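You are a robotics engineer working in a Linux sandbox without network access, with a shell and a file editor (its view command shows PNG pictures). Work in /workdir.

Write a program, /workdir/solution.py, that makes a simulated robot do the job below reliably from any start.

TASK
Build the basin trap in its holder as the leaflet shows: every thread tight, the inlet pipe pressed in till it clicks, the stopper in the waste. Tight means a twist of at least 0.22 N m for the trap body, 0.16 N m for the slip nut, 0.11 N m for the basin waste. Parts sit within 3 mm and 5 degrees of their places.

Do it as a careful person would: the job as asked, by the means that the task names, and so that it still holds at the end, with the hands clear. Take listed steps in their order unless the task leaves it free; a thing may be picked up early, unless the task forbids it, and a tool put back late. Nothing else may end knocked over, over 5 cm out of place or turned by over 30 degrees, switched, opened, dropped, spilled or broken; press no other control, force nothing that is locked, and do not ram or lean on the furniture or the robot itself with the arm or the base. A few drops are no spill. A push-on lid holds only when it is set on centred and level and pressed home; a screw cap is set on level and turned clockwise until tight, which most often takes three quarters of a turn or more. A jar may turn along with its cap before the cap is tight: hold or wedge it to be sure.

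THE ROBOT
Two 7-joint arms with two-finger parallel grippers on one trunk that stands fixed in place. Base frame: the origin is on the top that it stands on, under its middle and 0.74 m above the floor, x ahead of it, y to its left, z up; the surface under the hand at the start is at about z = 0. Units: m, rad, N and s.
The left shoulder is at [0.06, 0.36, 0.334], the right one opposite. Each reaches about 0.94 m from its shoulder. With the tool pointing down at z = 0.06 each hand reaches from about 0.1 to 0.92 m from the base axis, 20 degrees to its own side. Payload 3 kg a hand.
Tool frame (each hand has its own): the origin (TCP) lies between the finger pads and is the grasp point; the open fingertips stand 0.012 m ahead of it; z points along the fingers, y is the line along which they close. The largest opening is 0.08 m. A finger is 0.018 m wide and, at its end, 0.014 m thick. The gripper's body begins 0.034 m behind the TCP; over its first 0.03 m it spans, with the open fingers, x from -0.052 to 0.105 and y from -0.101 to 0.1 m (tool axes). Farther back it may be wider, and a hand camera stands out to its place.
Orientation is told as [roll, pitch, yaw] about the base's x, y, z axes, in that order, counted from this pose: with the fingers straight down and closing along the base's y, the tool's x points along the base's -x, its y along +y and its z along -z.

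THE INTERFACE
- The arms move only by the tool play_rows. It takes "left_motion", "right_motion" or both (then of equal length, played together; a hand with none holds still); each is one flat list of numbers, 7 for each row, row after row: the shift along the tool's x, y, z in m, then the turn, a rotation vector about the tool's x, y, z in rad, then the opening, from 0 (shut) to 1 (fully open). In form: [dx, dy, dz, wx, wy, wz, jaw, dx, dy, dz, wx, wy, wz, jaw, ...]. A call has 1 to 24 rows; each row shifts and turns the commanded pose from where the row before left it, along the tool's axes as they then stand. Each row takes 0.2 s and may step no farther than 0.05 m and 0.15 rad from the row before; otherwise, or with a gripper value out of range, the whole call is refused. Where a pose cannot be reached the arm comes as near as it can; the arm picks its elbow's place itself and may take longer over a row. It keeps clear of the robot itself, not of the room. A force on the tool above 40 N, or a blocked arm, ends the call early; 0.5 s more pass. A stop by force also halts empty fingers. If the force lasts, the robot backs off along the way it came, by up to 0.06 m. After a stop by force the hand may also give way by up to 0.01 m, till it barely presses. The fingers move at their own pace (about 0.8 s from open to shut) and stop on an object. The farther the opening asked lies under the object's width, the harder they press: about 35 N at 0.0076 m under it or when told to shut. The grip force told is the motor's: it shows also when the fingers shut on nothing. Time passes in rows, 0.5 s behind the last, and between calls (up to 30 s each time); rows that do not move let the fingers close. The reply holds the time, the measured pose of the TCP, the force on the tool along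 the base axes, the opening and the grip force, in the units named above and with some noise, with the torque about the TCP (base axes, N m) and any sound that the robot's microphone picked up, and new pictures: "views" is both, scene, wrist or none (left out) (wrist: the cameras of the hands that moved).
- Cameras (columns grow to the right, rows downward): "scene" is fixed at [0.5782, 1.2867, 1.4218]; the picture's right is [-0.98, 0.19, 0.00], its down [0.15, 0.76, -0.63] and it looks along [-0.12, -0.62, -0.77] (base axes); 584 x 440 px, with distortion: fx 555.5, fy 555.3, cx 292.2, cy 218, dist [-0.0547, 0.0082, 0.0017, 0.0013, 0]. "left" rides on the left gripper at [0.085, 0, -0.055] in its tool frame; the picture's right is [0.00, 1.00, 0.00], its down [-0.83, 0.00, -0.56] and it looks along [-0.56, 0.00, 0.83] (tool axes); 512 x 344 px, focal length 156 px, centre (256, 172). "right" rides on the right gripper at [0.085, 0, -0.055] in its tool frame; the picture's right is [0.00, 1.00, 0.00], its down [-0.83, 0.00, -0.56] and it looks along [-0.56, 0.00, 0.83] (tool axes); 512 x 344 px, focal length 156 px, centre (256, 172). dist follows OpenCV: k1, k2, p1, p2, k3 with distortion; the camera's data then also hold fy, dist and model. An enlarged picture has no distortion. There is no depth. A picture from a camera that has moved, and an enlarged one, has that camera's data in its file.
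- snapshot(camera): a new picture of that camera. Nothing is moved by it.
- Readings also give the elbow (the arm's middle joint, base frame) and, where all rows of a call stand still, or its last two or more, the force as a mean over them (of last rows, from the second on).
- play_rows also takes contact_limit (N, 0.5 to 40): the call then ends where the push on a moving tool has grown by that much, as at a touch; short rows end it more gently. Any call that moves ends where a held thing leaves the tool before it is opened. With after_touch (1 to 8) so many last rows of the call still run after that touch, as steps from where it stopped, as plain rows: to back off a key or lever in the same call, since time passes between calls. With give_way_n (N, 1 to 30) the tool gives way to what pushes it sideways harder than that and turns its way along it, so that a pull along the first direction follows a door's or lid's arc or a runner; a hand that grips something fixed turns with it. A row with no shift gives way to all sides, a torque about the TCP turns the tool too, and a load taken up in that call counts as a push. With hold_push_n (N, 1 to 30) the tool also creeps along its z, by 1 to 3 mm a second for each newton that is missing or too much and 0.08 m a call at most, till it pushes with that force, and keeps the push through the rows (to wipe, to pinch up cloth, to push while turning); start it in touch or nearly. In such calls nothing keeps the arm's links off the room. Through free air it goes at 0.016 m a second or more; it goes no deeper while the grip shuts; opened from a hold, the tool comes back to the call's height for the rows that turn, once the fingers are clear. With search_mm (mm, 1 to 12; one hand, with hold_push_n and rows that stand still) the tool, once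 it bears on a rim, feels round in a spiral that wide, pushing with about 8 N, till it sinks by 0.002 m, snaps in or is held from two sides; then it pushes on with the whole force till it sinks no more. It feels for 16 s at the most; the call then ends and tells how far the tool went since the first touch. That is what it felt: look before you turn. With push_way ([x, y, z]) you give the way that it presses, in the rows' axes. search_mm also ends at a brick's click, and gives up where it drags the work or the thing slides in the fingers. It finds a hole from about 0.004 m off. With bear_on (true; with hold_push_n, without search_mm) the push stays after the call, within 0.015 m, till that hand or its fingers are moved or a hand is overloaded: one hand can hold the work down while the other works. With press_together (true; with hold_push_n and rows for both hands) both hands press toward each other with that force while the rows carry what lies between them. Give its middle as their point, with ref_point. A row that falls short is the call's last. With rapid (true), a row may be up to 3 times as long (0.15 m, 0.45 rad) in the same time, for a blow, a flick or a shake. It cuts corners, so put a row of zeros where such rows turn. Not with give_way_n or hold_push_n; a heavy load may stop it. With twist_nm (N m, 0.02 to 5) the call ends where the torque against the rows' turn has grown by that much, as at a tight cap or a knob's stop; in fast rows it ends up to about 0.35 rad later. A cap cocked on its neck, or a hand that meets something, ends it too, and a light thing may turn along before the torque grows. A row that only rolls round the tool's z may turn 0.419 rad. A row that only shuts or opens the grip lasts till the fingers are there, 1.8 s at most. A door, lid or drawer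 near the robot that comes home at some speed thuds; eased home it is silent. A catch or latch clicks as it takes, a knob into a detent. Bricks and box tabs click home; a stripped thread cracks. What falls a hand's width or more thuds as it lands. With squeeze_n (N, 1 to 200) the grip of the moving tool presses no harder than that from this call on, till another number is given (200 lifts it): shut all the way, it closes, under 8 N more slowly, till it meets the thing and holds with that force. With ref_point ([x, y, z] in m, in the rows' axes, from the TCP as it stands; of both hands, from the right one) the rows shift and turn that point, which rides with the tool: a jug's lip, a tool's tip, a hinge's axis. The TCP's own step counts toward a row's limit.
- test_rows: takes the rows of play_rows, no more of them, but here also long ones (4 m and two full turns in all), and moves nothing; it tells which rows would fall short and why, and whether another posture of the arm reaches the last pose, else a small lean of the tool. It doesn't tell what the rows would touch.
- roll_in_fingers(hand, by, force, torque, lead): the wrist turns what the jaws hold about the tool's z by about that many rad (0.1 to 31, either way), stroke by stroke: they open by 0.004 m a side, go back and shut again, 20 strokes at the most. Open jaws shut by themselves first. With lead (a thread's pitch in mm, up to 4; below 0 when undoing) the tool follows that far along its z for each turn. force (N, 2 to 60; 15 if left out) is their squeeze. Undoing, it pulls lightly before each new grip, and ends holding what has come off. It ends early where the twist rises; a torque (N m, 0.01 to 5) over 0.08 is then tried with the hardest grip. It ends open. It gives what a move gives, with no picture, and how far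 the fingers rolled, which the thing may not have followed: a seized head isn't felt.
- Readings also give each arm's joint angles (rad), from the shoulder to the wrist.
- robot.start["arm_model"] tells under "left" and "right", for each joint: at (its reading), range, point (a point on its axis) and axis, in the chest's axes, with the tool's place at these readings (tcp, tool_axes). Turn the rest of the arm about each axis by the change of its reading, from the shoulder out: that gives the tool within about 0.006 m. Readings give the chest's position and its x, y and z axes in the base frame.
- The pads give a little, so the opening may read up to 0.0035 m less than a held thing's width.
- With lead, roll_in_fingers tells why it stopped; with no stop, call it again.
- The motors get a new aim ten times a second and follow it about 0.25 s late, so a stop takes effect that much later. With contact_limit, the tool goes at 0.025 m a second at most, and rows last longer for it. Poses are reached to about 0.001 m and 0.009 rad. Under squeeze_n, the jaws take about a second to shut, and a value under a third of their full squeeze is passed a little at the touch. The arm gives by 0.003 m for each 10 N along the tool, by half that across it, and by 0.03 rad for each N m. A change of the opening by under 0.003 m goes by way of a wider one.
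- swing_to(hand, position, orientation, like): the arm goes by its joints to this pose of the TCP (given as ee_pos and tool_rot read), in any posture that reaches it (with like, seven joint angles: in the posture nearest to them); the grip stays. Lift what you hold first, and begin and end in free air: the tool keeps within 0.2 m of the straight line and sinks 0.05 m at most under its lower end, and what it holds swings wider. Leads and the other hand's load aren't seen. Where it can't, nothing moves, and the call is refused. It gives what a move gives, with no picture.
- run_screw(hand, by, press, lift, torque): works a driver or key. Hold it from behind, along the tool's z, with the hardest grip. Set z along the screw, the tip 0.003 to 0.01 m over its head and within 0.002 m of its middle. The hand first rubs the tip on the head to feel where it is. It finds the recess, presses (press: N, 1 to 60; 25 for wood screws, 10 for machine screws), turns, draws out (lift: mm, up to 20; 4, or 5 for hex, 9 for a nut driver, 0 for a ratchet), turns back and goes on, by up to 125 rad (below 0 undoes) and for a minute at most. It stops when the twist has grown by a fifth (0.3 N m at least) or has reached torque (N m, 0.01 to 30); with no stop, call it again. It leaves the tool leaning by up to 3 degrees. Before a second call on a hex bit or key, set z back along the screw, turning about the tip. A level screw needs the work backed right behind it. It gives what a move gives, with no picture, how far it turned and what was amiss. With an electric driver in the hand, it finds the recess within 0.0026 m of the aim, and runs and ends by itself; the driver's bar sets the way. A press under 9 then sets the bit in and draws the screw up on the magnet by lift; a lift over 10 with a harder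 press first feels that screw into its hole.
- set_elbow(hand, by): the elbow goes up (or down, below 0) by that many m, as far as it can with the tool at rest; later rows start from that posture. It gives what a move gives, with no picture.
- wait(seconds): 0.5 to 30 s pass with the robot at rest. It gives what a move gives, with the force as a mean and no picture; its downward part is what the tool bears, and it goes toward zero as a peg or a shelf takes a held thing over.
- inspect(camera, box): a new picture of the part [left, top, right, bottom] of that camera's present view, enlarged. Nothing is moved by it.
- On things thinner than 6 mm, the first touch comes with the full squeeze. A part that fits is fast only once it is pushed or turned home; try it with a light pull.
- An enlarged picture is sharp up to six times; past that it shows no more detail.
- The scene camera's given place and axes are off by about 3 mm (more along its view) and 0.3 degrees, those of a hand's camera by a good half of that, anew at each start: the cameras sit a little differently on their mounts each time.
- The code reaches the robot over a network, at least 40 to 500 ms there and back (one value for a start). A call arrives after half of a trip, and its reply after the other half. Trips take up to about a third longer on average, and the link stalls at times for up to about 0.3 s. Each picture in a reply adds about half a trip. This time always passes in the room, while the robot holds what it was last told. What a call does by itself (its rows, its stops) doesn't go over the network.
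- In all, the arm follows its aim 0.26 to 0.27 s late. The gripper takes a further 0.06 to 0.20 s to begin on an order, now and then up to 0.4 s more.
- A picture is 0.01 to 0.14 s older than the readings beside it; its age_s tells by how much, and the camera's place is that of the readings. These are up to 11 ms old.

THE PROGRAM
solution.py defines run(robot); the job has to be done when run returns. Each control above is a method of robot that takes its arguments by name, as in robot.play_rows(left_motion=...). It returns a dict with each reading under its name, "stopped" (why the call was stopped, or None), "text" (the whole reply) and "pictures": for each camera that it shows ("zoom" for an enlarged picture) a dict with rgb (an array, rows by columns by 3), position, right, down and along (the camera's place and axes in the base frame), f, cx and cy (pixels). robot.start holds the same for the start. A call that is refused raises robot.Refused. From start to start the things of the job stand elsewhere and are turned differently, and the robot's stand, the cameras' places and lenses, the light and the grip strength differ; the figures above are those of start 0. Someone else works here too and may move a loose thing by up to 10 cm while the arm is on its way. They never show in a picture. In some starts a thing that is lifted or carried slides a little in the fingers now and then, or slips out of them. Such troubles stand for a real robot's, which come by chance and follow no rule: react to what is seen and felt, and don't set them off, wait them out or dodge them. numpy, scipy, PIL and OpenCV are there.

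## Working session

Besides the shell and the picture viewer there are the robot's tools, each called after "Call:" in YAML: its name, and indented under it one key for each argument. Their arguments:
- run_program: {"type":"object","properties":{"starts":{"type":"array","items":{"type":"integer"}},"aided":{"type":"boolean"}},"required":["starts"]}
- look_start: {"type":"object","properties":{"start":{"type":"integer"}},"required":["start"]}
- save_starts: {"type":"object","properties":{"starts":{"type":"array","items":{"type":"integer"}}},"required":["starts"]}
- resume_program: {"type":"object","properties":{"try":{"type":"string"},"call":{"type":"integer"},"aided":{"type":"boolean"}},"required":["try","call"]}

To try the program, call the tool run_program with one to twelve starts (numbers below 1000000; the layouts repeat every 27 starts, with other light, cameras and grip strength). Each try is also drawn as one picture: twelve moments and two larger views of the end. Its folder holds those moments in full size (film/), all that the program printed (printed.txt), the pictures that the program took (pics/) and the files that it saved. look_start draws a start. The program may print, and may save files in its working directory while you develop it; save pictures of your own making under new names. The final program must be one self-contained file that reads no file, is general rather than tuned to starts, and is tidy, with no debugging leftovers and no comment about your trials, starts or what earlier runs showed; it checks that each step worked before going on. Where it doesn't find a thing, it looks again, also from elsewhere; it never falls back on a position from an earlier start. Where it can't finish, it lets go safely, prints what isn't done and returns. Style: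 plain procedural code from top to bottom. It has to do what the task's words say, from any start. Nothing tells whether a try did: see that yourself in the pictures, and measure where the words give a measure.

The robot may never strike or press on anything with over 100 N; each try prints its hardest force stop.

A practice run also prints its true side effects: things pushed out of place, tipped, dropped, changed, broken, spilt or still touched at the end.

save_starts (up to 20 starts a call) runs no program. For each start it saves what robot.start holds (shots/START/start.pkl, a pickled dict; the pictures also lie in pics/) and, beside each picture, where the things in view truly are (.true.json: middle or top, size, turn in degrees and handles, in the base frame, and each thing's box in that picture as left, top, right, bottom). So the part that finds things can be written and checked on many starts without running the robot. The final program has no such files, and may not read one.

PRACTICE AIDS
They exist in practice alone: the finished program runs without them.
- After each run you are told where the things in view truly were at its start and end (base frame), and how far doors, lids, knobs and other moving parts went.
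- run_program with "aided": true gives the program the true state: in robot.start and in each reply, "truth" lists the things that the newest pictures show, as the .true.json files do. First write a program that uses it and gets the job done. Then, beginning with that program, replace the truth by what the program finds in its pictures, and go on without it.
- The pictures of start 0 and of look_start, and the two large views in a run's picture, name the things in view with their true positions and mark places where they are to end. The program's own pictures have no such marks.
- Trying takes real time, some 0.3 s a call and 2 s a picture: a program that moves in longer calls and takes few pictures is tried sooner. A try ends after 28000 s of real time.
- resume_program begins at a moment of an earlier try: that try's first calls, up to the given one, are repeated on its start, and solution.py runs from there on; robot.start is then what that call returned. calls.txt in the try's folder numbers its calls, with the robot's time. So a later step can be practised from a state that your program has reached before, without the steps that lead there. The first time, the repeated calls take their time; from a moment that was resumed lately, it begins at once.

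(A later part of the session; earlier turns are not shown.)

```bash
cd /workdir && ls src tmp | head -80 && wc -l src/* && cat mk.sh sub.py && cat src/00_head.py src/10_parts.py
```

```text
src:
00_head.py
10_parts.py
20_kin.py
30_move.py
40_see.py
45_fit.py
47_find.py
50_plan.py
60_look.py
70_work.py

tmp:
a.png
a0.png
b.png
d1.py
d2.py
d3.py
d4.py
dbg.py
e1.py
e2.py
e3.py
e4.py
e5.py
e6.py
f1.py
f2.py
f3.py
f4.py
f5.py
f6.py
geo.py
geo1.py
geo10.png
geo2.py
geo9.png
holders.json
holders_all.json
m.png
m.py
m1.txt
o1
o2
ov.py
rect.py
resume.txt
rings.py
rows.pkl
s.py
src_037
src_old
st.py
st2.py
st3.py
state_A.pkl
state_B.pkl
state_C.pkl
state_D.pkl
state_E.pkl
state_a.pkl
state_b.pkl
state_c.pkl
state_d.pkl
state_e.pkl
state_f.pkl
state_g.pkl
state_h.pkl
state_i.pkl
state_j.pkl
state_k.pkl
state_l.pkl
state_m.pkl
state_n.pkl
state_o.pkl
state_p.pkl
state_q.pkl
state_r.pkl
state_s.pkl
   22 src/00_head.py
   78 src/10_parts.py
  184 src/20_kin.py
  153 src/30_move.py
   98 src/40_see.py
  237 src/45_fit.py
  232 src/47_find.py
  184 src/50_plan.py
  212 src/60_look.py
  400 src/70_work.py
 1800 total
#!/bin/bash
# mk.sh [state.pkl] -> dev solution ; mk.sh final -> plain solution
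cd /workdir
if [ "$1" = final ]; then cat src/*.py > solution.py; else echo -n "$1" > tmp/resume.txt; cat src/*.py harness.py > solution.py; fi
python3 -c "import ast;ast.parse(open('solution.py').read())"
def sub(f,a,b):
    f='/workdir/src/'+f if '/' not in f else f
    s=open(f).read(); assert s.count(a)==1,(f,a,s.count(a)); open(f,'w').write(s.replace(a,b))
def between(f,a,b,new):
    f='/workdir/src/'+f if '/' not in f else f
    s=open(f).read(); i=s.index(a); j=s.index(b,i) if b else len(s); open(f,'w').write(s[:i]+new+s[j:])
import cv2
import numpy as np
from scipy.spatial.transform import Rotation as Rot

HANDS = ('left', 'right')
UP = np.array([0., 0., 1.])
TOOL_DOWN = np.diag([-1., 1., -1.])
FULL_OPENING, FINGERTIP, FINGER_WIDTH = 0.08, 0.012, 0.018
# The turns of the tool about the vertical, and its leans about the closing line, among which plans choose.
YAWS, LEANS = np.radians(np.arange(0, 360, 15)), (0, 0.3, -0.3, 0.6, -0.6, -0.8, 1.0, 1.25)

# What the program knows at the moment: the robot, its last readings and the things on the table.
S = {}


class Trouble(Exception):
    """A step went wrong in a way that the step itself cannot mend."""


class Missing(Trouble):
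    """A part is not where it was held or put."""

# ---------------------------------------------------------------- the things of the job

def shape(colour, outline, rims):
    """A turned part: its section as (radius, height) in mm, and which corners of it show as sharp circles.

    The long sides of the section's hull give the tilts at which the part can lie on the table.
    """
    outline = np.array(outline, float) / 1000
    hull = outline[cv2.convexHull(np.float32(outline), returnPoints=False)[:, 0]]
    sides = [side for side in np.roll(hull, -1, 0) - hull if side[1] > 0.012]
    return dict(colour=colour, outline=outline, rims=outline[rims], hull=hull, radius=outline[:, 0].max(),
                height=outline[:, 1].max(), lying=[np.arctan2(rise, out) for out, rise in sides])


PARTS = {
    'trap cup': shape('pale', [(0, 0), (22.5, 0), (22.5, 14), (28.95, 14.2), (29.1, 40.3), (24, 40.3), (25, 52),
                               (21, 52), (20.3, 51), (20.3, 14), (0, 14)], [3, 4, 6, 7]),
    'hair catcher': shape('teal', [(0, 0), (19.85, 0), (20, 52), (17.7, 52), (17.5, 2), (0, 2)], [1, 2, 3]),
    'cup seal': shape('black', [(26.2, 0), (28.85, 0), (29.1, 4), (25.75, 4)], [0, 1, 2, 3]),
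    'trap body': shape('pale', [(25, 0), (29.55, 0), (29.5, 12), (26, 12), (26, 60), (24, 62), (18.5, 62), (19, 74),
                                (16.7, 74), (16.3, 60), (22, 60)], [1, 7, 8]),
    'dip pipe': shape('pale', [(13.5, 0), (15.75, 0), (16, 90), (19.4, 90), (19.4, 91.85), (16, 92), (16.05, 110),
                               (13.5, 110)], [1, 4, 6, 7]),
    'neck seal': shape('red', [(17.3, 0), (19.25, 0), (19.55, 6), (16.5, 6)], [0, 1, 2, 3]),
    'slip nut': shape('pale', [(20, 0), (24.7, 0), (24.7, 22.3), (23, 24), (16.65, 24), (16.8, 20.3), (20, 20.3)],
                      [1, 2, 4, 5]),
    'inlet pipe': shape('pale', [(10.4, 0), (12.55, 0), (13, 15), (16, 15), (16, 32), (25.1, 32.5), (25.1, 48),
                                 (22.15, 48), (21.2, 47), (21.2, 35), (10.45, 35)], [1, 5, 6, 7, 10]),
    'waste washer': shape('blue', [(14.6, 0), (20.05, 0), (20.35, 4), (14.1, 4)], [0, 1, 2, 3]),
    'basin waste': shape('chrome', [(17, 0), (20.15, 0), (20.5, 29), (29.25, 29.1), (29.3, 35.9), (28, 37), (18, 37),
                                    (17, 36)], [1, 3, 4, 6]),
    'waste stopper': shape('black', [(0, 0), (16.5, 0), (16.5, 8), (21.15, 8.3), (21.15, 10.6), (20, 12.4), (7, 12.5),
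                                     (7, 26.2), (5, 28.5), (0, 28.5)], [3, 5, 8]),
}
SEALS = ('cup seal', 'neck seal', 'waste washer')
SOFT_SEALS, SQUASHED = SEALS[:2], 0.465
# The rim on which a ring may hang: its height and radius, where a finger presses and how far it wipes outward.
RIMS = {'cup seal': (0.062, 0.024, 0.031, 0.007), 'neck seal': (0.1496, 0.0145, 0.014, 0.007),
        'waste washer': (0.1826, 0.023, 0.027, -0.007)}
# How far from the length of the board the fingers may close on a seal without meeting the rib under it.
ASLANT = {'cup seal': 0.72, 'neck seal': 0.5, 'waste washer': 0.95}
HEX_FOOT = 0.0222
# The outlet of the trap body: its height, and its pipe and its ring as (from, to, radius) along the body's x.
OUTLET_HEIGHT, OUTLET = 0.0373, np.array([(0.026, 0.0442, 0.0157), (0.0442, 0.056, 0.0194)])
HOLDER_PLATE = (0.0602, 0.05, 0.0095)
HOLDER_HEXAGONS, HOLDER_TOP = (0.0237, 0.0342), 0.02245
BOARD, RIB_TOP = (0.11, 0.038, 0.01), 0.018
LEAFLET_WIDTH, LEAFLET_DEPTH, LEAFLET_HEIGHT, LEAFLET_LEAN = 0.42, 0.195, 0.265, 0.125

TABLE_COLOUR = np.array([52., 73., 97.])
THREAD_PITCH, TURN_TO_TIGHT = 0.0024, np.radians(732)
# Where the second hand holds the inlet pipe, and how far the first can turn the waste above it at a time.
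STEADY_HEIGHT, STROKE = 0.155, 1.1


def step(grip, width, squeeze, seat, run=0.0, twist=0.0):
    """A step of the leaflet; lengths are given in mm.

    The part is gripped at a height over its foot, where the fingers read the width.
    Its foot ends at the seat's height; a threaded part is set on higher by its run and turned to the twist (N m).
    """
    return dict(grip=grip / 1000, width=width / 1000, squeeze=squeeze, seat=seat / 1000, rest=(seat + run) / 1000,
                twist=twist)


STEPS = {
    'trap cup': step(36, 56.5, 30, 10),
    'hair catcher': step(52, 39.1, 20, 23.9),
    'cup seal': step(10.5, 26.6, 10, 50),
    'trap body': step(76, 39, 30, 54, run=4.8, twist=0.31),
    'dip pipe': step(106, 31.5, 25, 39.6),
    'neck seal': step(10.5, 18.2, 10, 131.6),
    'slip nut': step(15, 49.4, 25, 118.1, run=6.3, twist=0.23),
    'inlet pipe': step(40, 49.4, 30, 134.6),
    'waste washer': step(11, 40, 10, 169.5),
    'basin waste': step(36, 57.1, 30, 173, run=5.8, twist=0.16),
    'waste stopper': step(27, 13, 25, 202),
}
```

```bash
cd /workdir && cat src/20_kin.py src/30_move.py
```

```text
# ---------------------------------------------------------------- geometry of the robot

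# Balls that fill the right arm (the left is its mirror image): link, place from the shoulder at zero angles, radius.
LINK_BALLS = np.array([
    [1, 0, 0, -.17, .06], [1, 0, -.01, -.11, .062], [1, 0, -.045, -.055, .06], [1, 0, -.07, 0, .062],
    [2, 0, 0, 0, .06], [2, 0, .07, 0, .062], [2, 0, .045, .055, .06], [2, 0, .01, .11, .062], [2, 0, 0, .17, .06],
    [3, 0, 0, .22, .058], [3, .035, .03, .27, .056], [3, .0825, .055, .316, .058],
    [4, .0825, -.055, .316, .058], [4, .04, -.03, .365, .056], [4, 0, 0, .415, .058],
    [5, 0, 0, .47, .058], [5, 0, .04, .525, .052], [5, 0, .072, .585, .042], [5, 0, .085, .64, .042],
    [5, 0, .075, .7, .056], [6, 0, 0, .7, .054], [6, -.045, 0, .695, .05], [6, -.088, 0, .66, .05],
    [6, -.088, 0, .715, .047], [7, -.088, 0, .76, .046], [7, -.088, 0, .79, .046]])
# Balls that fill the gripper's body and its camera, in the tool frame.
HAND_BALLS = np.array(
    [[0, y, -.058, .025] for y in np.linspace(-.075, .075, 7)]
    + [[0, y, -.088, .031] for y in np.linspace(-.072, .072, 5)]
    + [[0, y, z, r] for y, z, r in ((-.088, -.048, .016), (.088, -.048, .016), (-.06, -.125, .03), (.06, -.125, .03))]
    + [[-.036, y, z, .02] for y in (-.014, .014) for z in (-.058, -.08)]
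    + [[.09, 0, -.062, .022], [.06, 0, -.08, .014]])
# Balls that fill the feet of both arms and the mast between them, in the base frame.
STAND_BALLS = np.array(
    [[x, side * .36 + y, z, r] for side in (1, -1)
     for x, y, z, r in ((.06, 0, .03, .072), (.06, 0, .1, .066), (-.02, 0, .05, .084), (.01, .06, .01, .034),
                        (.01, -.06, .01, .034), (.06, 0, .18, .064))]
    + [[0, 0, .025, .056], [0, 0, .07, .042]]
    + [[x, y, .1, .018] for x in (-.09, -.05, .02, .045, .068) for y in (-.014, .014)]
    + [[-.226 * (z - .11), 0, z, .028] for z in np.arange(.13, 1.1, .04)])
SHOULDERS = np.array([[.06, .36, .33], [.06, -.36, .33]])
# The robot's own control keeps an arm out of a cylinder round each foot (radius, top), and this far from the other.
FOOT_GUARD, ARM_GAP = (0.108, 0.19), 0.024


def unit(v):
    return v / np.linalg.norm(v, axis=-1, keepdims=True)


def heading(angle):
    return np.stack([np.cos(angle), np.sin(angle), 0 * angle], -1)


def bearing(vector):
    return np.arctan2(vector[..., 1], vector[..., 0])


def wrap(angle, period=2 * np.pi):
    return (angle + period / 2) % period - period / 2


def turned(vector):
    return Rot.from_rotvec(vector).as_matrix()


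def tool_axes(yaw, pitch=0.0, roll=0.0):
    """Tool axes for the angles as the robot tells them."""
    return Rot.from_euler('xyz', np.stack(np.broadcast_arrays(roll, pitch, yaw), -1)).as_matrix() @ TOOL_DOWN


def tool_angles(axes):
    return Rot.from_matrix(axes @ TOOL_DOWN).as_euler('xyz')


def load_arm(start, hand):
    """The arm's joints and tool in the base frame with all angles at zero."""
    model = start['arm_model'][hand]
    turn, shift, points, axes = np.eye(3), np.array(start['chest position'], float), [], []
    for point, axis, angle in zip(np.array(model['point']), unit(np.array(model['axis'])), model['at']):
        points.append(turn @ point + shift)
        axes.append(turn @ axis)
        back = turned(-angle * axis)
        shift, turn = shift + turn @ (point - back @ point), turn @ back
    mirror = [1, -1 if hand == 'left' else 1, 1]
    return dict(points=np.array(points), axes=np.array(axes), range=np.array(model['range']),
                cross=np.array([np.cross(np.eye(3), axis) for axis in axes]),
                tcp=turn @ model['tcp'] + shift, tool=turn @ np.array(model['tool_axes']).T,
                balls=LINK_BALLS[:, 1:4] * mirror + points[0])


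def forward(hand, q):
    """For rows of joint angles: the TCP, the tool axes, and each link's turn and shift."""
    arm, q = S['arm'][hand], np.atleast_2d(q)
    turn, shift, turns, shifts = np.eye(3)[None], np.zeros((1, 3)), [], []
    for i, (k, point) in enumerate(zip(arm['cross'], arm['points'])):
        angle = q[:, i, None, None]
        step = np.eye(3) + np.sin(angle) * k + (1 - np.cos(angle)) * (k @ k)
        shift, turn = shift + (turn @ (point - step @ point)[..., None])[..., 0], turn @ step
        turns.append(turn)
        shifts.append(shift)
    return turn @ arm['tcp'] + shift, turn @ arm['tool'], np.stack(turns, 1), np.stack(shifts, 1)


def inverse(hand, place, axes, q, rounds=30, margin=0.05):
    """Joint angles near the rows of q that reach the poses, and which of them do."""
    arm, q = S['arm'][hand], np.array(np.atleast_2d(q), float)
    low, high = arm['range'][:, 0] + margin, arm['range'][:, 1] - margin
    for left in range(rounds, -1, -1):
        q = np.clip(q, low, high)
        tcp, tool, turns, shifts = forward(hand, q)
        error = np.hstack([place - tcp, 0.3 * Rot.from_matrix(axes @ tool.transpose(0, 2, 1)).as_rotvec()])
        done = np.linalg.norm(error, axis=1) < 5e-4
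        if left == 0 or done.all():
            return q, done
        axis = np.einsum('nkij,kj->nki', turns, arm['axes'])
        lever = tcp[:, None] - np.einsum('nkij,kj->nki', turns, arm['points']) - shifts
        jacobian = np.concatenate([np.cross(axis, lever), 0.3 * axis], 2)
        for _ in range(2):
            square = jacobian.transpose(0, 2, 1) @ jacobian + 4e-4 * np.eye(6)
            step = (jacobian @ np.linalg.solve(square, error[..., None]))[..., 0]
            jacobian = jacobian * ~((q <= low) & (step < 0) | (q >= high) & (step > 0))[..., None]
        q = q + step * np.minimum(1, 0.5 / (np.abs(step).max(1, keepdims=True) + 1e-9))


def postures(hand, place, axes, tries=6):
    """Several elbow-up postures for each pose: the index of the pose and the joint angles."""
    arm, side = S['arm'][hand], -1 if hand == 'left' else 1
    axes = axes.reshape(-1, 3, 3)
    index = np.repeat(np.arange(len(axes)), tries)
    place, axes = np.broadcast_to(place, (len(axes), 3))[index], axes[index]
    wrist = place - 0.2 * axes[:, :, 2] - arm['points'][0]
    swing, reach, yaw = bearing(wrist), np.hypot(wrist[:, 0], wrist[:, 1]), bearing(axes[:, :, 1]) - np.pi / 2
    middle = arm['range'][6].mean()
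    q = np.tile([0., 0., 0., 0., 0., 1., 0.], (len(index), 1))
    q[:, 0], q[:, 1], q[:, 3] = side * swing, 2.2 * reach - 0.9, 3.6 - 3 * reach
    q[:, 6] = middle + wrap(side * (swing - yaw) - middle)
    scatter = S['random'].normal(size=q.shape) * [.7, .5, .7, .1, .7, .3, .5]
    scatter[::tries] = 0
    q, done = inverse(hand, place, axes, q + scatter)
    return index[done], q[done]


def awkwardness(hand, q):
    """How far postures are from an upright elbow with room left in every joint."""
    limits = S['arm'][hand]['range']
    room = np.minimum(q - limits[:, 0], limits[:, 1] - q)
    elbow = robot_balls(hand, q, 0)[0][:, 11:13, 2].mean(1)
    return (0.25 * (q[:, 2] ** 2 + q[:, 4] ** 2) + 12 * (np.maximum(0.3 - room, 0) ** 2).sum(1)
            + 8 * np.maximum(0.5 - elbow, 0) + 3 * np.maximum(0.95 - q[:, 3], 0))


def robot_balls(hand, q, opening, load=()):
    """Middles and radii of the balls that fill an arm, its gripper, its fingers and its load."""
    tcp, tool, turns, shifts = forward(hand, q)
    link = LINK_BALLS[:, 0].astype(int) - 1
    fingers = [[0, side * (opening / 2 + y), z, r] for side in (1, -1)
               for y, z, r in ((.006, .001, .011), (.012, -.02, .014))]
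    local = np.vstack([HAND_BALLS, fingers, *load])
    middles = np.concatenate([np.einsum('nbij,bj->nbi', turns[:, link], S['arm'][hand]['balls']) + shifts[:, link],
                              np.einsum('nij,bj->nbi', tool, local[:, :3]) + tcp[:, None]], 1)
    return middles, np.concatenate([LINK_BALLS[:, 4], local[:, 3]])


def ball_gap(middles, radii, others, other_radii):
    """The least gap, for each row, between two sets of balls."""
    square = ((middles ** 2).sum(-1)[..., None] + (others ** 2).sum(-1)[..., None, :]
              - 2 * middles @ np.swapaxes(others, -1, -2))
    return (np.sqrt(np.maximum(square, 0)) - radii[:, None] - other_radii).min((1, 2))


def cylinder_gap(middles, radii, x, y, radius, top):
    """The least gap, for each row, between balls and an upright cylinder."""
    out, over = np.hypot(middles[..., 0] - x, middles[..., 1] - y) - radius, middles[..., 2] - top
    return (np.hypot(np.maximum(out, 0), np.maximum(over, 0)) + np.minimum(np.maximum(out, over), 0) - radii).min(1)


def clearance(hand, q, opening, load=(), skip=(), alone=False):
    """The least gap, for each posture, to the robot itself, the room and the things not in skip."""
    middles, radii = robot_balls(hand, q, opening, load)
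    body, other = slice(len(LINK_BALLS), len(LINK_BALLS) + len(HAND_BALLS)), other_hand(hand)
    theirs, their_radii = robot_balls(other, joints(other), FULL_OPENING, S['load'][other])
    if alone:
        theirs, their_radii = SHOULDERS[None, [HANDS.index(other)]], np.array([0.058])
    gaps = [2 * (ball_gap(middles, radii, theirs[0], their_radii) - ARM_GAP),
            ball_gap(middles[:, 19:], radii[19:], middles[:, :9], radii[:9]) - 0.01,
            2 * ((middles[:, 9:body.stop, 2] - radii[9:body.stop]).min(1) - 0.005)]
    gaps += [3 * (np.abs(middles[:, body] - barred).max((1, 2)) - 0.012) for barred in S['barred']]
    middles, radii = middles[:, 9:], radii[9:]
    gaps.append(ball_gap(middles, radii, STAND_BALLS[:, :3], STAND_BALLS[:, 3]) - 0.005)
    gaps += [3 * cylinder_gap(middles, radii, x, y, *FOOT_GUARD) for x, y, _ in SHOULDERS]
    gaps += [cylinder_gap(middles, radii, *cylinder) for name, cylinder in obstacles() if name not in skip]
    gaps += [((middles @ planes[:, :3].T - planes[:, 3]).max(-1) - radii).min(1) for planes in S['solids'].values()]
    return np.min(gaps, 0)


def other_hand(hand):
    return HANDS[1 - HANDS.index(hand)]

# ---------------------------------------------------------------- moving

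def call(control, **arguments):
    """Use a control of the robot and keep its readings."""
    reply = getattr(S['robot'], control)(**arguments)
    if 'left_ee_pos' in reply:
        S['now'] = reply
    S['sounds'] += str(reply.get('heard', ''))
    return reply


def joints(hand):
    return np.array(S['now'][hand + '_joint angles'])


def pose(hand):
    roll, pitch, yaw = S['now'][hand + '_tool_rot']
    return np.array(S['now'][hand + '_ee_pos']), tool_axes(yaw, pitch, roll)


def play(hand, steps, **options):
    """Play rows of six numbers with the grip as last told."""
    rows = [float(value) for step in steps for value in (*step, S['jaw'][hand])]
    return call('play_rows', **{hand + '_motion': rows}, **options)


def bar(place, axes):
    """Keep the plans of this step away from a pose that the robot would not take."""
    S['barred'].append(place + HAND_BALLS[:, :3] @ axes.T)


def shift(hand, offset, turn=(0, 0, 0), stride=0.03, **options):
    """Shift and turn the tool in a straight line; both are given along the base axes."""
    axes, offset = pose(hand)[1], np.array(offset, float)
    turn = axes.T @ turn
    count = int(max(1, np.ceil(np.linalg.norm(offset) / stride), np.ceil(np.linalg.norm(turn) / 0.14)))
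    steps = [[*((axes @ turned(turn * i / count)).T @ offset / count), *(turn / count)] for i in range(count)]
    for first in range(0, count, 24):
        reply = play(hand, steps[first:first + 24], **options)
        if reply['stopped']:
            break
    return reply


def glide(hand, place, axes=None, **options):
    """Go to a pose in a straight line."""
    here, now = pose(hand)
    turn = np.zeros(3) if axes is None else Rot.from_matrix(axes @ now.T).as_rotvec()
    return shift(hand, place - here, turn, **options)


def set_opening(hand, opening, **options):
    S['jaw'][hand] = float(np.clip(opening / FULL_OPENING, 0, 1))
    return play(hand, np.zeros((2, 6)), **options)


def way_is_free(hand, start, goal, need):
    """Whether the straight way by the joints keeps the gap needed, or near its ends as much as they have."""
    count = int(np.abs(goal - start).max() / 0.04) + 3
    way = np.linspace(start, goal, count)
    gap = clearance(hand, way, S['now'][hand + '_opening'], S['load'][hand])
    tcp = forward(hand, way)[0]
    least = np.minimum(gap[0] + 0.15 * np.linalg.norm(tcp - tcp[0], axis=1),
                       gap[-1] + 0.15 * np.linalg.norm(tcp - tcp[-1], axis=1)) - 0.003
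    return (gap >= np.minimum(need, least)).all() and tcp[:, 2].min() > min(tcp[0, 2], tcp[-1, 2]) - 0.02


def stops_between(hand, start, goal):
    """Random raised postures near the straight way, and folded ones all round; the shortest detours first."""
    random = S['random']
    near = start + random.uniform(-0.1, 1.1, (150, 1)) * (goal - start) + random.normal(size=(150, 7)) * 0.15
    tcp, tool = forward(hand, near)[:2]
    tcp += random.normal(size=tcp.shape) * 0.06
    tcp[:, 2] = np.maximum(tcp[:, 2], random.uniform(0.2, 0.48, len(tcp)))
    folded = start + random.uniform(-0.2, 1.2, (150, 1)) * (goal - start)
    folded[:, 1:6] = random.uniform([-1.4, -0.5, 1.5, -0.4, -0.4], [0.3, 0.5, 2.8, 0.4, 0.4], (150, 5))
    folded[:, 5] += np.pi - folded[:, 1] - folded[:, 3]
    limits = S['arm'][hand]['range']
    stops = np.clip(np.vstack([inverse(hand, tcp, tool, near)[0], folded]), limits[:, 0] + 0.1, limits[:, 1] - 0.1)
    return stops[np.argsort(np.linalg.norm(stops - start, axis=1) + np.linalg.norm(stops - goal, axis=1))]


def find_way(hand, goal):
    """Postures that lead to the goal through free air, found by growing ways from both ends till they meet."""
    start = joints(hand)
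    for need in (0.035, 0.02, 0.008):
        if way_is_free(hand, start, goal, need):
            return [goal]
        stops, trees = stops_between(hand, start, goal), ([[start]], [[goal]])
        for stop in stops[clearance(hand, stops, S['now'][hand + '_opening'], S['load'][hand]) > need]:
            links = []
            for tree in trees:
                nearest = tree[:1] + sorted(tree[1:], key=lambda way: np.linalg.norm(way[-1] - stop))[:2]
                link = next((way for way in nearest if way_is_free(hand, way[-1], stop, need)), None)
                if link:
                    tree.append(link + [stop])
                    links.append(link)
            if len(links) == 2:
                return links[0][1:] + [stop] + links[1][::-1]
    return None


def travel(hand, goal):
    """Bring the arm into a posture, in swings short enough to keep to the planned way."""
    free = clearance(hand, goal, S['now'][hand + '_opening'], S['load'][hand])[0] > -0.002
    way = find_way(hand, goal) if free else None
    if way is None:
        raise Trouble('no free way for the %s arm' % hand)
    for stop in way:
        start = joints(hand)
        count = int(np.ceil(max(np.abs(stop - start)[:6].max() / 0.6, abs(stop[6] - start[6]) / 1.5, 1e-3)))
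        for q in np.linspace(start, stop, count + 1)[1:]:
            tcp, tool = forward(hand, q)[:2]
            try:
                reply = call('swing_to', hand=hand, position=tcp[0].tolist(),
                             orientation=tool_angles(tool[0]).tolist(), like=q.tolist())
            except S['robot'].Refused as refusal:
                bar(tcp[0], tool[0])
                raise Trouble('the %s arm cannot swing there: %s' % (hand, refusal))
            if reply['stopped']:
                raise Trouble('the %s arm was stopped: %s' % (hand, reply['stopped']))
    call('wait', seconds=0.5)


def approach(hand, place, axes, way=UP):
    """Come up to a pose from the side that way points to, in stages and stopping at a touch; tells if it got there."""
    for distance in (0.02, 0.007, 0):
        if (pose(hand)[0] - place) @ way > distance + 0.003 or distance == 0:
            reply = glide(hand, place + distance * way, axes, contact_limit=6)
            if 'out of reach' in reply['text'] and np.linalg.norm(pose(hand)[0] - place - distance * way) > 0.003:
                bar(place, axes)
                return False
            if reply['stopped']:
                return False
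    return True


def settle(hand, place, within):
    """Bob over a place till the arm, which lands a little differently each time, stands that near to it."""
    for slack in np.linspace(1, 3, 25):
        here, axes = pose(hand)
        if np.linalg.norm((place - here)[:2]) < within * slack and abs(place[2] - here[2]) < 0.001 * slack:
            break
        play(hand, [[*(axes.T @ offset), 0, 0, 0] for offset in (0.002 * UP, 0.6 * (place - here) - 0.002 * UP)])


def push_down(hand, force, rows=6, **options):
    """Let the tool creep down till it pushes with a force."""
    way = -pose(hand)[1][2]
    if way[2] < 0.999:
        options['push_way'] = way.tolist()
    return play(hand, np.zeros((rows, 6)), hold_push_n=force, **options)
```

```bash
cd /workdir && cat src/40_see.py src/45_fit.py
```

```text
# ---------------------------------------------------------------- pictures

def view_of(hand, picture):
    """A picture with its camera's data and the places of the arms when it was taken."""
    return dict(hand=hand, place=np.array(picture['position']), rgb=np.array(picture['rgb'], np.float32),
                axes=np.array([picture['right'], picture['down'], picture['along']]).T, f=picture['f'],
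                middle=np.array([picture['cx'], picture['cy']]) - 0.5, readings=S['now'])


def camera(view, error=None):
    """The true place and axes of a view's camera, given how it sits on its mount."""
    error = S['mount error'][view['hand']] if error is None else error
    return view['place'] + view['axes'] @ error[:3], view['axes'] @ turned(error[3:])


def project(view, points, error=None):
    place, axes = camera(view, error)
    local = (points - place) @ axes
    return local[..., :2] / np.maximum(local[..., 2:], 1e-3) * view['f'] + view['middle']


def in_picture(view, pixels, border=1):
    return ((pixels > border) & (pixels < np.array(view['rgb'].shape[1::-1]) - 1 - border)).all(-1)


def sample(image, pixels):
    """The image's values at rows of places between pixels; zero outside."""
    flat = np.asarray(pixels, np.float32).reshape(-1, 2)
    padded = np.resize(flat, (len(flat) // 1024 + 1, 1024, 2))
    values = cv2.remap(image, padded, None, cv2.INTER_LINEAR).reshape(-1, *image.shape[2:])
    return values[:len(flat)].reshape(pixels.shape[:-1] + image.shape[2:])


def present_view(hand):
    """The wide view that the hand's camera has now, without a picture."""
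    (tcp, axes), view = pose(hand), S['lens'][hand]
    return dict(view, place=tcp + axes @ view['place'], axes=axes @ view['axes'])


def snapshot(hand):
    return view_of(hand, call('snapshot', camera=hand)['pictures'][hand])


def enlarge(hand, box):
    return view_of(hand, call('inspect', camera=hand, box=[int(v) for v in box])['pictures']['zoom'])


def close_up(hand, points):
    """An enlarged picture that shows all of the points."""
    view = present_view(hand)
    pixels, size = project(view, points), np.array(view['rgb'].shape[1::-1])
    half = size * np.clip((np.ptp(pixels, axis=0) / size).max(), 1 / 6, 1) / 2
    middle = np.clip((pixels.min(0) + pixels.max(0)) / 2, half, size - half)
    return enlarge(hand, [*(middle - half), *(middle + half)])


def cage(name, foot, axes, margin):
    """Points that enclose a part with a margin."""
    around = heading(np.linspace(0, 2 * np.pi, 12, endpoint=False)) * (PARTS[name]['radius'] + margin)
    return foot + np.vstack([around, around + PARTS[name]['height'] * UP]) @ axes.T


def hidden_by_robot(view, points, swell=0.004):
    """Which of the points lie behind the robot's arms, feet or mast as the view's camera sees them."""
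    eye, readings = camera(view)[0], view['readings']
    balls = [robot_balls(hand, readings[hand + '_joint angles'], readings[hand + '_opening']) for hand in HANDS]
    middles = np.vstack([STAND_BALLS[:, :3]] + [ball[0][0] for ball in balls]) - eye
    radii = np.concatenate([STAND_BALLS[:, 3]] + [ball[1] for ball in balls]) + swell
    keep = np.linalg.norm(middles, axis=1) > radii + 0.01
    rays = points - eye
    length = np.linalg.norm(rays, axis=1, keepdims=True)
    along = rays / length @ middles[keep].T
    nearest = np.clip(along, 0, length)
    return ((middles[keep] ** 2).sum(1) - 2 * nearest * along + nearest ** 2 < radii[keep] ** 2).any(1)


def ramp(value, low, high):
    return np.clip((value - low) / (high - low), 0, 1).astype(np.float32)


def colour_classes(rgb):
    """How much each pixel looks like each kind of thing, in a picture balanced on the table's colour."""
    total = rgb.sum(-1) + 12
    red, green, blue = np.moveaxis(rgb, -1, 0)
    blueness, greenness, light = (blue - red) / total, (2 * green - red - blue) / total, total / 234
    plain = ramp(np.abs(greenness), 0.14, 0.08)
    table = ramp(blueness, 0.10, 0.16) * plain * ramp(light, 0.22, 0.36)
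    groove = light / cv2.morphologyEx(light, cv2.MORPH_CLOSE, np.ones((9, 9)))
    grey = ramp(blueness, 0.16, 0.1) * ramp(blueness, -0.09, -0.04) * plain
    return dict(
        table=table, pale=grey * ramp(light, 0.3, 0.5),
        chrome=np.maximum(1 - table, ramp(light, 1.4, 1.8)) * ramp(blueness, -0.2, -0.12) * plain,
        teal=ramp(greenness, 0.07, 0.14) * ramp(blueness, 0.05, 0.12),
        black=np.maximum(ramp(light, 0.7, 0.5) * grey, ramp(groove, 0.85, 0.6) * plain * ramp(blueness, 0.16, 0.1)),
        red=ramp(greenness, -0.07, -0.16) * ramp(blueness, -0.1, -0.2),
        blue=ramp(blueness, 0.22, 0.28) * ramp(greenness, 0.04, -0.02),
        wood=ramp(blueness, -0.03, -0.08) * ramp(greenness, -0.14, -0.08))


# ---------------------------------------------------------------- measuring by edges

# The shares of a thing's lines that edges bear out in a fit that is taken, and in one that is beyond doubt.
GOOD_FIT, SURE_FIT = 0.52, 0.65


def edge_field(view, blur=0.0):
    """Products of the picture's slopes, from which follows how sharp an edge is in any direction."""
    if 'field' not in view:
        smooth = cv2.GaussianBlur(np.sqrt(view['rgb'] + 4), (0, 0), 0.9)
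        across, down = cv2.Sobel(smooth, -1, 1, 0, ksize=1), cv2.Sobel(smooth, -1, 0, 1, ksize=1)
        view['field'] = np.dstack([(a * b).sum(-1) for a, b in ((across, across), (across, down), (down, down))])
    return cv2.GaussianBlur(view['field'], (0, 0), blur) if blur else view['field']


def sharpness(field, pixels, normals):
    """How much more the picture changes along the normals than across them."""
    xx, xy, yy = np.moveaxis(sample(field, pixels), -1, 0)
    x, y = normals[..., 0], normals[..., 1]
    return np.sqrt(np.maximum((xx - yy) * (x * x - y * y) + 4 * xy * x * y, 0))


def hidden_by_part(name, points, eye):
    """Which points lie behind a part; the points and the eye are given in the part's frame."""
    part = PARTS[name]
    if 'section' not in part:
        section = cv2.fillPoly(np.zeros((480, 140), np.uint8), [np.int32(np.round(part['outline'] * 4000)) + 1], 1)
        part['section'] = cv2.erode(np.column_stack([section[:, 1], section[:, 1:]]), np.ones((3, 3), np.uint8))
    rays = points[:, None] + np.arange(0.0015, 0.15, 0.0008)[:, None] * unit(eye - points)[:, None]
    hidden = sample(part['section'], np.dstack([np.hypot(rays[..., 0], rays[..., 1]), rays[..., 2]]) * 4000 + 1) > 0
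    if name == 'trap body':
        for near, far, radius in OUTLET + [0.0003, -0.0003, -0.0003]:
            hidden |= ((rays[..., 0] > near) & (rays[..., 0] < far)
                       & (np.hypot(rays[..., 1], rays[..., 2] - OUTLET_HEIGHT) < radius))
    return hidden.any(1)


def outlet_lines(eye):
    """Points on the rims and the contour of the trap body's outlet, with their directions."""
    axis, eye = np.eye(3)[0], eye - OUTLET_HEIGHT * UP
    around = np.roll(heading(np.linspace(0, 2 * np.pi, 40, endpoint=False)), 1, -1)
    points = [reach * axis + OUTLET[1, 2] * around for reach in OUTLET[1, :2]]
    directions = [np.cross(axis, around)] * 2
    for near, far, radius in OUTLET:
        for side in (1, -1):
            angle = np.arctan2(eye[2], eye[1]) + side * np.arccos(min(radius / np.hypot(*eye[1:]), 1))
            points.append(np.linspace(near, far, 8)[1:-1, None] * axis + radius * np.roll(heading(angle), 1))
            directions.append(np.tile(axis, (6, 1)))
    return np.vstack(points) + OUTLET_HEIGHT * UP, np.vstack(directions)


def hex_lines(eye):
    """Points on the lower edges of the cup's hex foot that face the eye, with their directions."""
    outward = np.repeat(heading(np.arange(6) * np.pi / 3), 12, 0)
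    along = np.cross(UP, outward)
    points = HEX_FOOT * (outward + np.tile(np.linspace(-0.5, 0.5, 12), 6)[:, None] * along)
    facing = ((eye - points) * outward).sum(1) > 0
    return points[facing], along[facing]


def round_lines(name, eye):
    """Points on the rims and the contour of a turned part, with their directions."""
    outline, around = PARTS[name]['outline'], heading(np.linspace(0, 2 * np.pi, 72, endpoint=False))
    points = [radius * around + height * UP for radius, height in PARTS[name]['rims']]
    directions = [np.cross(UP, around)] * len(points)
    distance, facing = np.hypot(*eye[:2]), bearing(eye)
    for low, high in zip(outline, outline[1:]):
        if high[1] - low[1] > 0.012 and abs(high[0] - low[0]) < 0.0004 and distance > 1.3 * low[0]:
            wall = np.linspace(low, high, int((high[1] - low[1]) / 0.003))[1:-1]
            for side in (1, -1):
                points.append(wall[:, :1] * heading(facing + side * np.arccos(low[0] / distance)) + wall[:, 1:] * UP)
                directions.append(np.tile(UP, (len(wall), 1)))
    return np.vstack(points), np.vstack(directions)


def holder_lines():
    """Points on the upper edges of the holder's socket and plate, with their directions."""
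    corners = heading(np.radians(np.arange(30, 391, 60))) / np.cos(np.pi / 6)
    rings = [corners * apothem + HOLDER_TOP * UP for apothem in HOLDER_HEXAGONS]
    rings.append(np.array([(1, 1, 1), (-1, 1, 1), (-1, -1, 1), (1, -1, 1), (1, 1, 1)]) * HOLDER_PLATE)
    sides = [(a, b) for ring in rings for a, b in zip(ring, ring[1:])]
    return (np.vstack([np.linspace(a, b, 16)[1:-1] for a, b in sides]),
            np.vstack([np.tile(unit(b - a), (14, 1)) for a, b in sides]))


def hidden_by_others(name, points, eye):
    """Which points of a thing lie behind the other parts near it."""
    hidden = np.zeros(len(points), bool)
    for other, thing in S['things'].items():
        if other != name and len(points) and np.linalg.norm(thing['foot'][:2] - points[0, :2]) < 0.12:
            inward = np.linalg.inv(thing['axes']).T
            hidden |= hidden_by_part(other, (points - thing['foot']) @ inward, (eye - thing['foot']) @ inward)
    return hidden


def seen_lines(view, name, foot, axes, lines=None):
    """The points of a thing's lines that nothing hides in a view, in its own frame, and their normals there."""
    eye = camera(view)[0]
    if name == 'holder':
        local, directions = holder_lines()
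    else:
        own_eye = np.linalg.solve(axes, eye - foot)
        local, directions = lines(own_eye) if lines else round_lines(name, own_eye)
        seen = ~hidden_by_part(name, local, own_eye)
        local, directions = local[seen], directions[seen]
    points = foot + local @ axes.T
    pixels = project(view, points)
    seen = in_picture(view, pixels, 3) & ~hidden_by_robot(view, points, 0.0) & ~hidden_by_others(name, points, eye)
    along = unit(project(view, points + 1e-4 * directions @ axes.T) - pixels + 1e-9)
    return local[seen], (along[:, ::-1] * [-1, 1])[seen]


def seek(views, name, foot, axes, reach):
    """The place within reach along the base axes at which a thing's lines lie best on edges, and how well."""
    lines = [seen_lines(view, name, foot, axes) for view in views]
    step = max(np.linalg.norm(reach) / 16, 0.0005)
    offsets = np.stack(np.meshgrid(*[np.arange(-int(r / step), int(r / step) + 1) * step for r in reach]), -1)
    feet = foot + offsets.reshape(-1, 3)
    scores = np.zeros(len(feet))
    for view, (local, normals) in zip(views, lines):
        blur = 0.3 * step * view['f'] / np.linalg.norm(foot - view['place'])
        pixels = project(view, feet[:, None] + local[::2] @ axes.T)
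        scores += np.tanh(sharpness(edge_field(view, blur), pixels, normals[::2]) / 0.5).sum(1)
    return feet[scores.argmax()], scores.max() / max(sum(len(local[::2]) for local, _ in lines), 20)


def nearest_edges(view, pixels, normals, reach):
    """How far along the normals the best near edge lies from each pixel, and how much to trust it."""
    offsets, rows = np.arange(-reach - 0.5, reach + 0.6, 0.5), np.arange(len(pixels))
    sharp = sharpness(edge_field(view, 0.6), pixels[:, None] + offsets[:, None] * normals[:, None], normals[:, None])
    peaks = (sharp[:, 1:-1] >= sharp[:, 2:]) & (sharp[:, 1:-1] >= sharp[:, :-2])
    best = np.argmax(peaks * sharp[:, 1:-1] * np.exp(-0.5 * (offsets[1:-1] / reach) ** 2), 1)
    window = np.clip(best[:, None] + 1 + np.arange(-4, 5), 0, len(offsets) - 1)
    top = sharp[rows, best + 1]
    mass = np.maximum(sharp[rows[:, None], window] - 0.75 * top[:, None], 0) + 1e-9
    return (mass * offsets[window]).sum(1) / mass.sum(1), peaks[rows, best] * ramp(top, 0.08, 0.5)


def fit(views, name, foot, axes, spread, reaches=(6, 4, 3, 3), about=None):
    """Adjust a thing's pose to the views' edges.

    Spread tells how far to trust, in this order: its place and its turn (in the frame given as about, else at its
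    foot along the base axes), its width, and the place and the turn of the camera on its mount.
    Gives the foot, the axes, the mount's error and the share of the thing's lines that edges bear out.
    """
    error, spread = S['mount error'][views[0]['hand']], np.pad(spread, (0, 13 - len(spread)))
    free, change = np.eye(13)[spread > 0], np.zeros(13)
    origin, frame = about or (foot, np.eye(3))

    def posed(change):
        turn = turned(frame @ change[3:6])
        return origin + frame @ change[:3] + turn @ (foot - origin), turn @ axes

    def pixels(change, view, local):
        place, turn = posed(change)
        return project(view, place + (local + change[6] * local * [1, 1, 0]) @ turn.T, error + change[7:])

    for reach in reaches:
        slopes, offsets, trust = [], [], []
        for view in views:
            local, normals = seen_lines(view, name, *posed(change))
            here = pixels(change, view, local)
            offset, weight = nearest_edges(view, here, normals, reach)
            slopes.append([((pixels(change + 1e-6 * one, view, local) - here) * normals).sum(1) / 1e-6 for one in free])
            offsets.append(offset)
            trust.append(weight)
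        slopes, offsets, trust = np.hstack(slopes).T, np.hstack(offsets), np.hstack(trust)
        move, stiffness = np.zeros(len(free)), (free @ spread) ** -2.0
        for _ in range(6):
            weight = trust / (1 + ((offsets - slopes @ move) / (reach / 4)) ** 2) / 9
            move = np.linalg.solve(slopes.T @ (slopes * weight[:, None]) + np.diag(stiffness),
                                   slopes.T @ (weight * offsets) - stiffness * (free @ change))
        change = change + move @ free
    borne_out = (np.sqrt(trust) * (np.abs(offsets - slopes @ move) < 1.5)).sum() / max(len(trust), 40)
    return *posed(change), error + change[7:], borne_out


def best_fit(view, name, guesses, reach, spread, about=None):
    """The best of the fits that start within reach of any of these guesses of a part's foot and axes."""
    sought = sorted(((*seek([view], name, *guess, reach), guess[1]) for guess in guesses), key=lambda one: -one[1])
    return max((fit([view], name, foot, axes, spread, about=about) for foot, _, axes in sought[:6]),
               key=lambda one: one[3])


def fit_or_seek(view, name, guesses, reach, spread, about=None):
    """Fit a part from the first of the guesses; if that is poor, a clearly better fit from any of them wins."""
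    wide = max(0.0015 * view['f'] / np.linalg.norm(guesses[0][0] - view['place']), 4)
    first = fit([view], name, *guesses[0], spread, (wide, (wide + 4) / 2, 4, 3, 3), about)
    if first[3] > SURE_FIT:
        return first
    other = best_fit(view, name, guesses, reach, spread, about)
    return other if other[3] > first[3] + 0.12 else first


def fit_fallen(view, name, middle, reach):
    """Fit a part that lies near a place in any pose, on the table or on the holder or the board there."""
    part = PARTS[name]
    under = max([top for thing, (x, y, radius, top) in obstacles() if thing in ('holder', 'board')
                 and np.hypot(middle[0] - x, middle[1] - y) < radius + part['radius']] + [0])
    poses = [(0, 0)] + [(np.pi, 0)] * (name not in SEALS)
    poses += [(tilt, yaw) for tilt in part['lying'] for yaw in YAWS]
    poses += [(0.25, yaw) for yaw in YAWS[::3] if under]
    guesses = []
    for tilt, yaw in poses:
        axes = turned(yaw * UP) @ turned([0, tilt, 0])
        foot = middle - axes[:, 2] * part['height'] / 2
        guesses.append((np.append(foot[:2], foot_height(name, axes) + under / 2), axes))
    return best_fit(view, name, guesses, (reach, reach, under / 2), [0.003, 0.003, 0.002, 0.08, 0.08, 0.1, 0.004])


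def best_turn(views, name, lines, reach):
    """Turn a part about its own axis, within reach, to where the lines lie best on edges; gives how well they do."""
    thing, scores = S['things'][name], []
    turns = np.arange(-reach, reach, np.radians(1 if reach < 1 else 3))
    fields = [edge_field(view, 1.5) for view in views]
    for turn in turns:
        axes, total, count = thing['axes'] @ turned(turn * UP), 0, 15
        for view, field in zip(views, fields):
            local, normals = seen_lines(view, name, thing['foot'], axes, lines)
            total += np.tanh(sharpness(field, project(view, thing['foot'] + local @ axes.T), normals) / 0.5).sum()
            count += len(local)
        scores.append(total / count)
    offsets = wrap(turns - turns[np.argmax(scores)], 2 * reach)
    weight = np.maximum(np.array(scores) - 0.8 * max(scores), 1e-9) * (np.abs(offsets) < 0.15)
    thing['axes'] = thing['axes'] @ turned((turns[np.argmax(scores)] + weight @ offsets / weight.sum()) * UP)
    return max(scores)


def ring_match(view, name, likeness, foot, axes):
    """How much of a ring in this pose has its colour in the view."""
    outline, around = PARTS[name]['outline'], heading(np.linspace(0, 2 * np.pi, 30, endpoint=False))
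    inset = outline.mean(0) + 0.6 * (outline - outline.mean(0))
    points = foot + np.vstack([radius * around + height * UP for radius, height in inset]) @ axes.T
    points = points[~hidden_by_others(name, points, camera(view)[0])]
    return sample(likeness, project(view, points)).sum() / max(len(points), 20)
```

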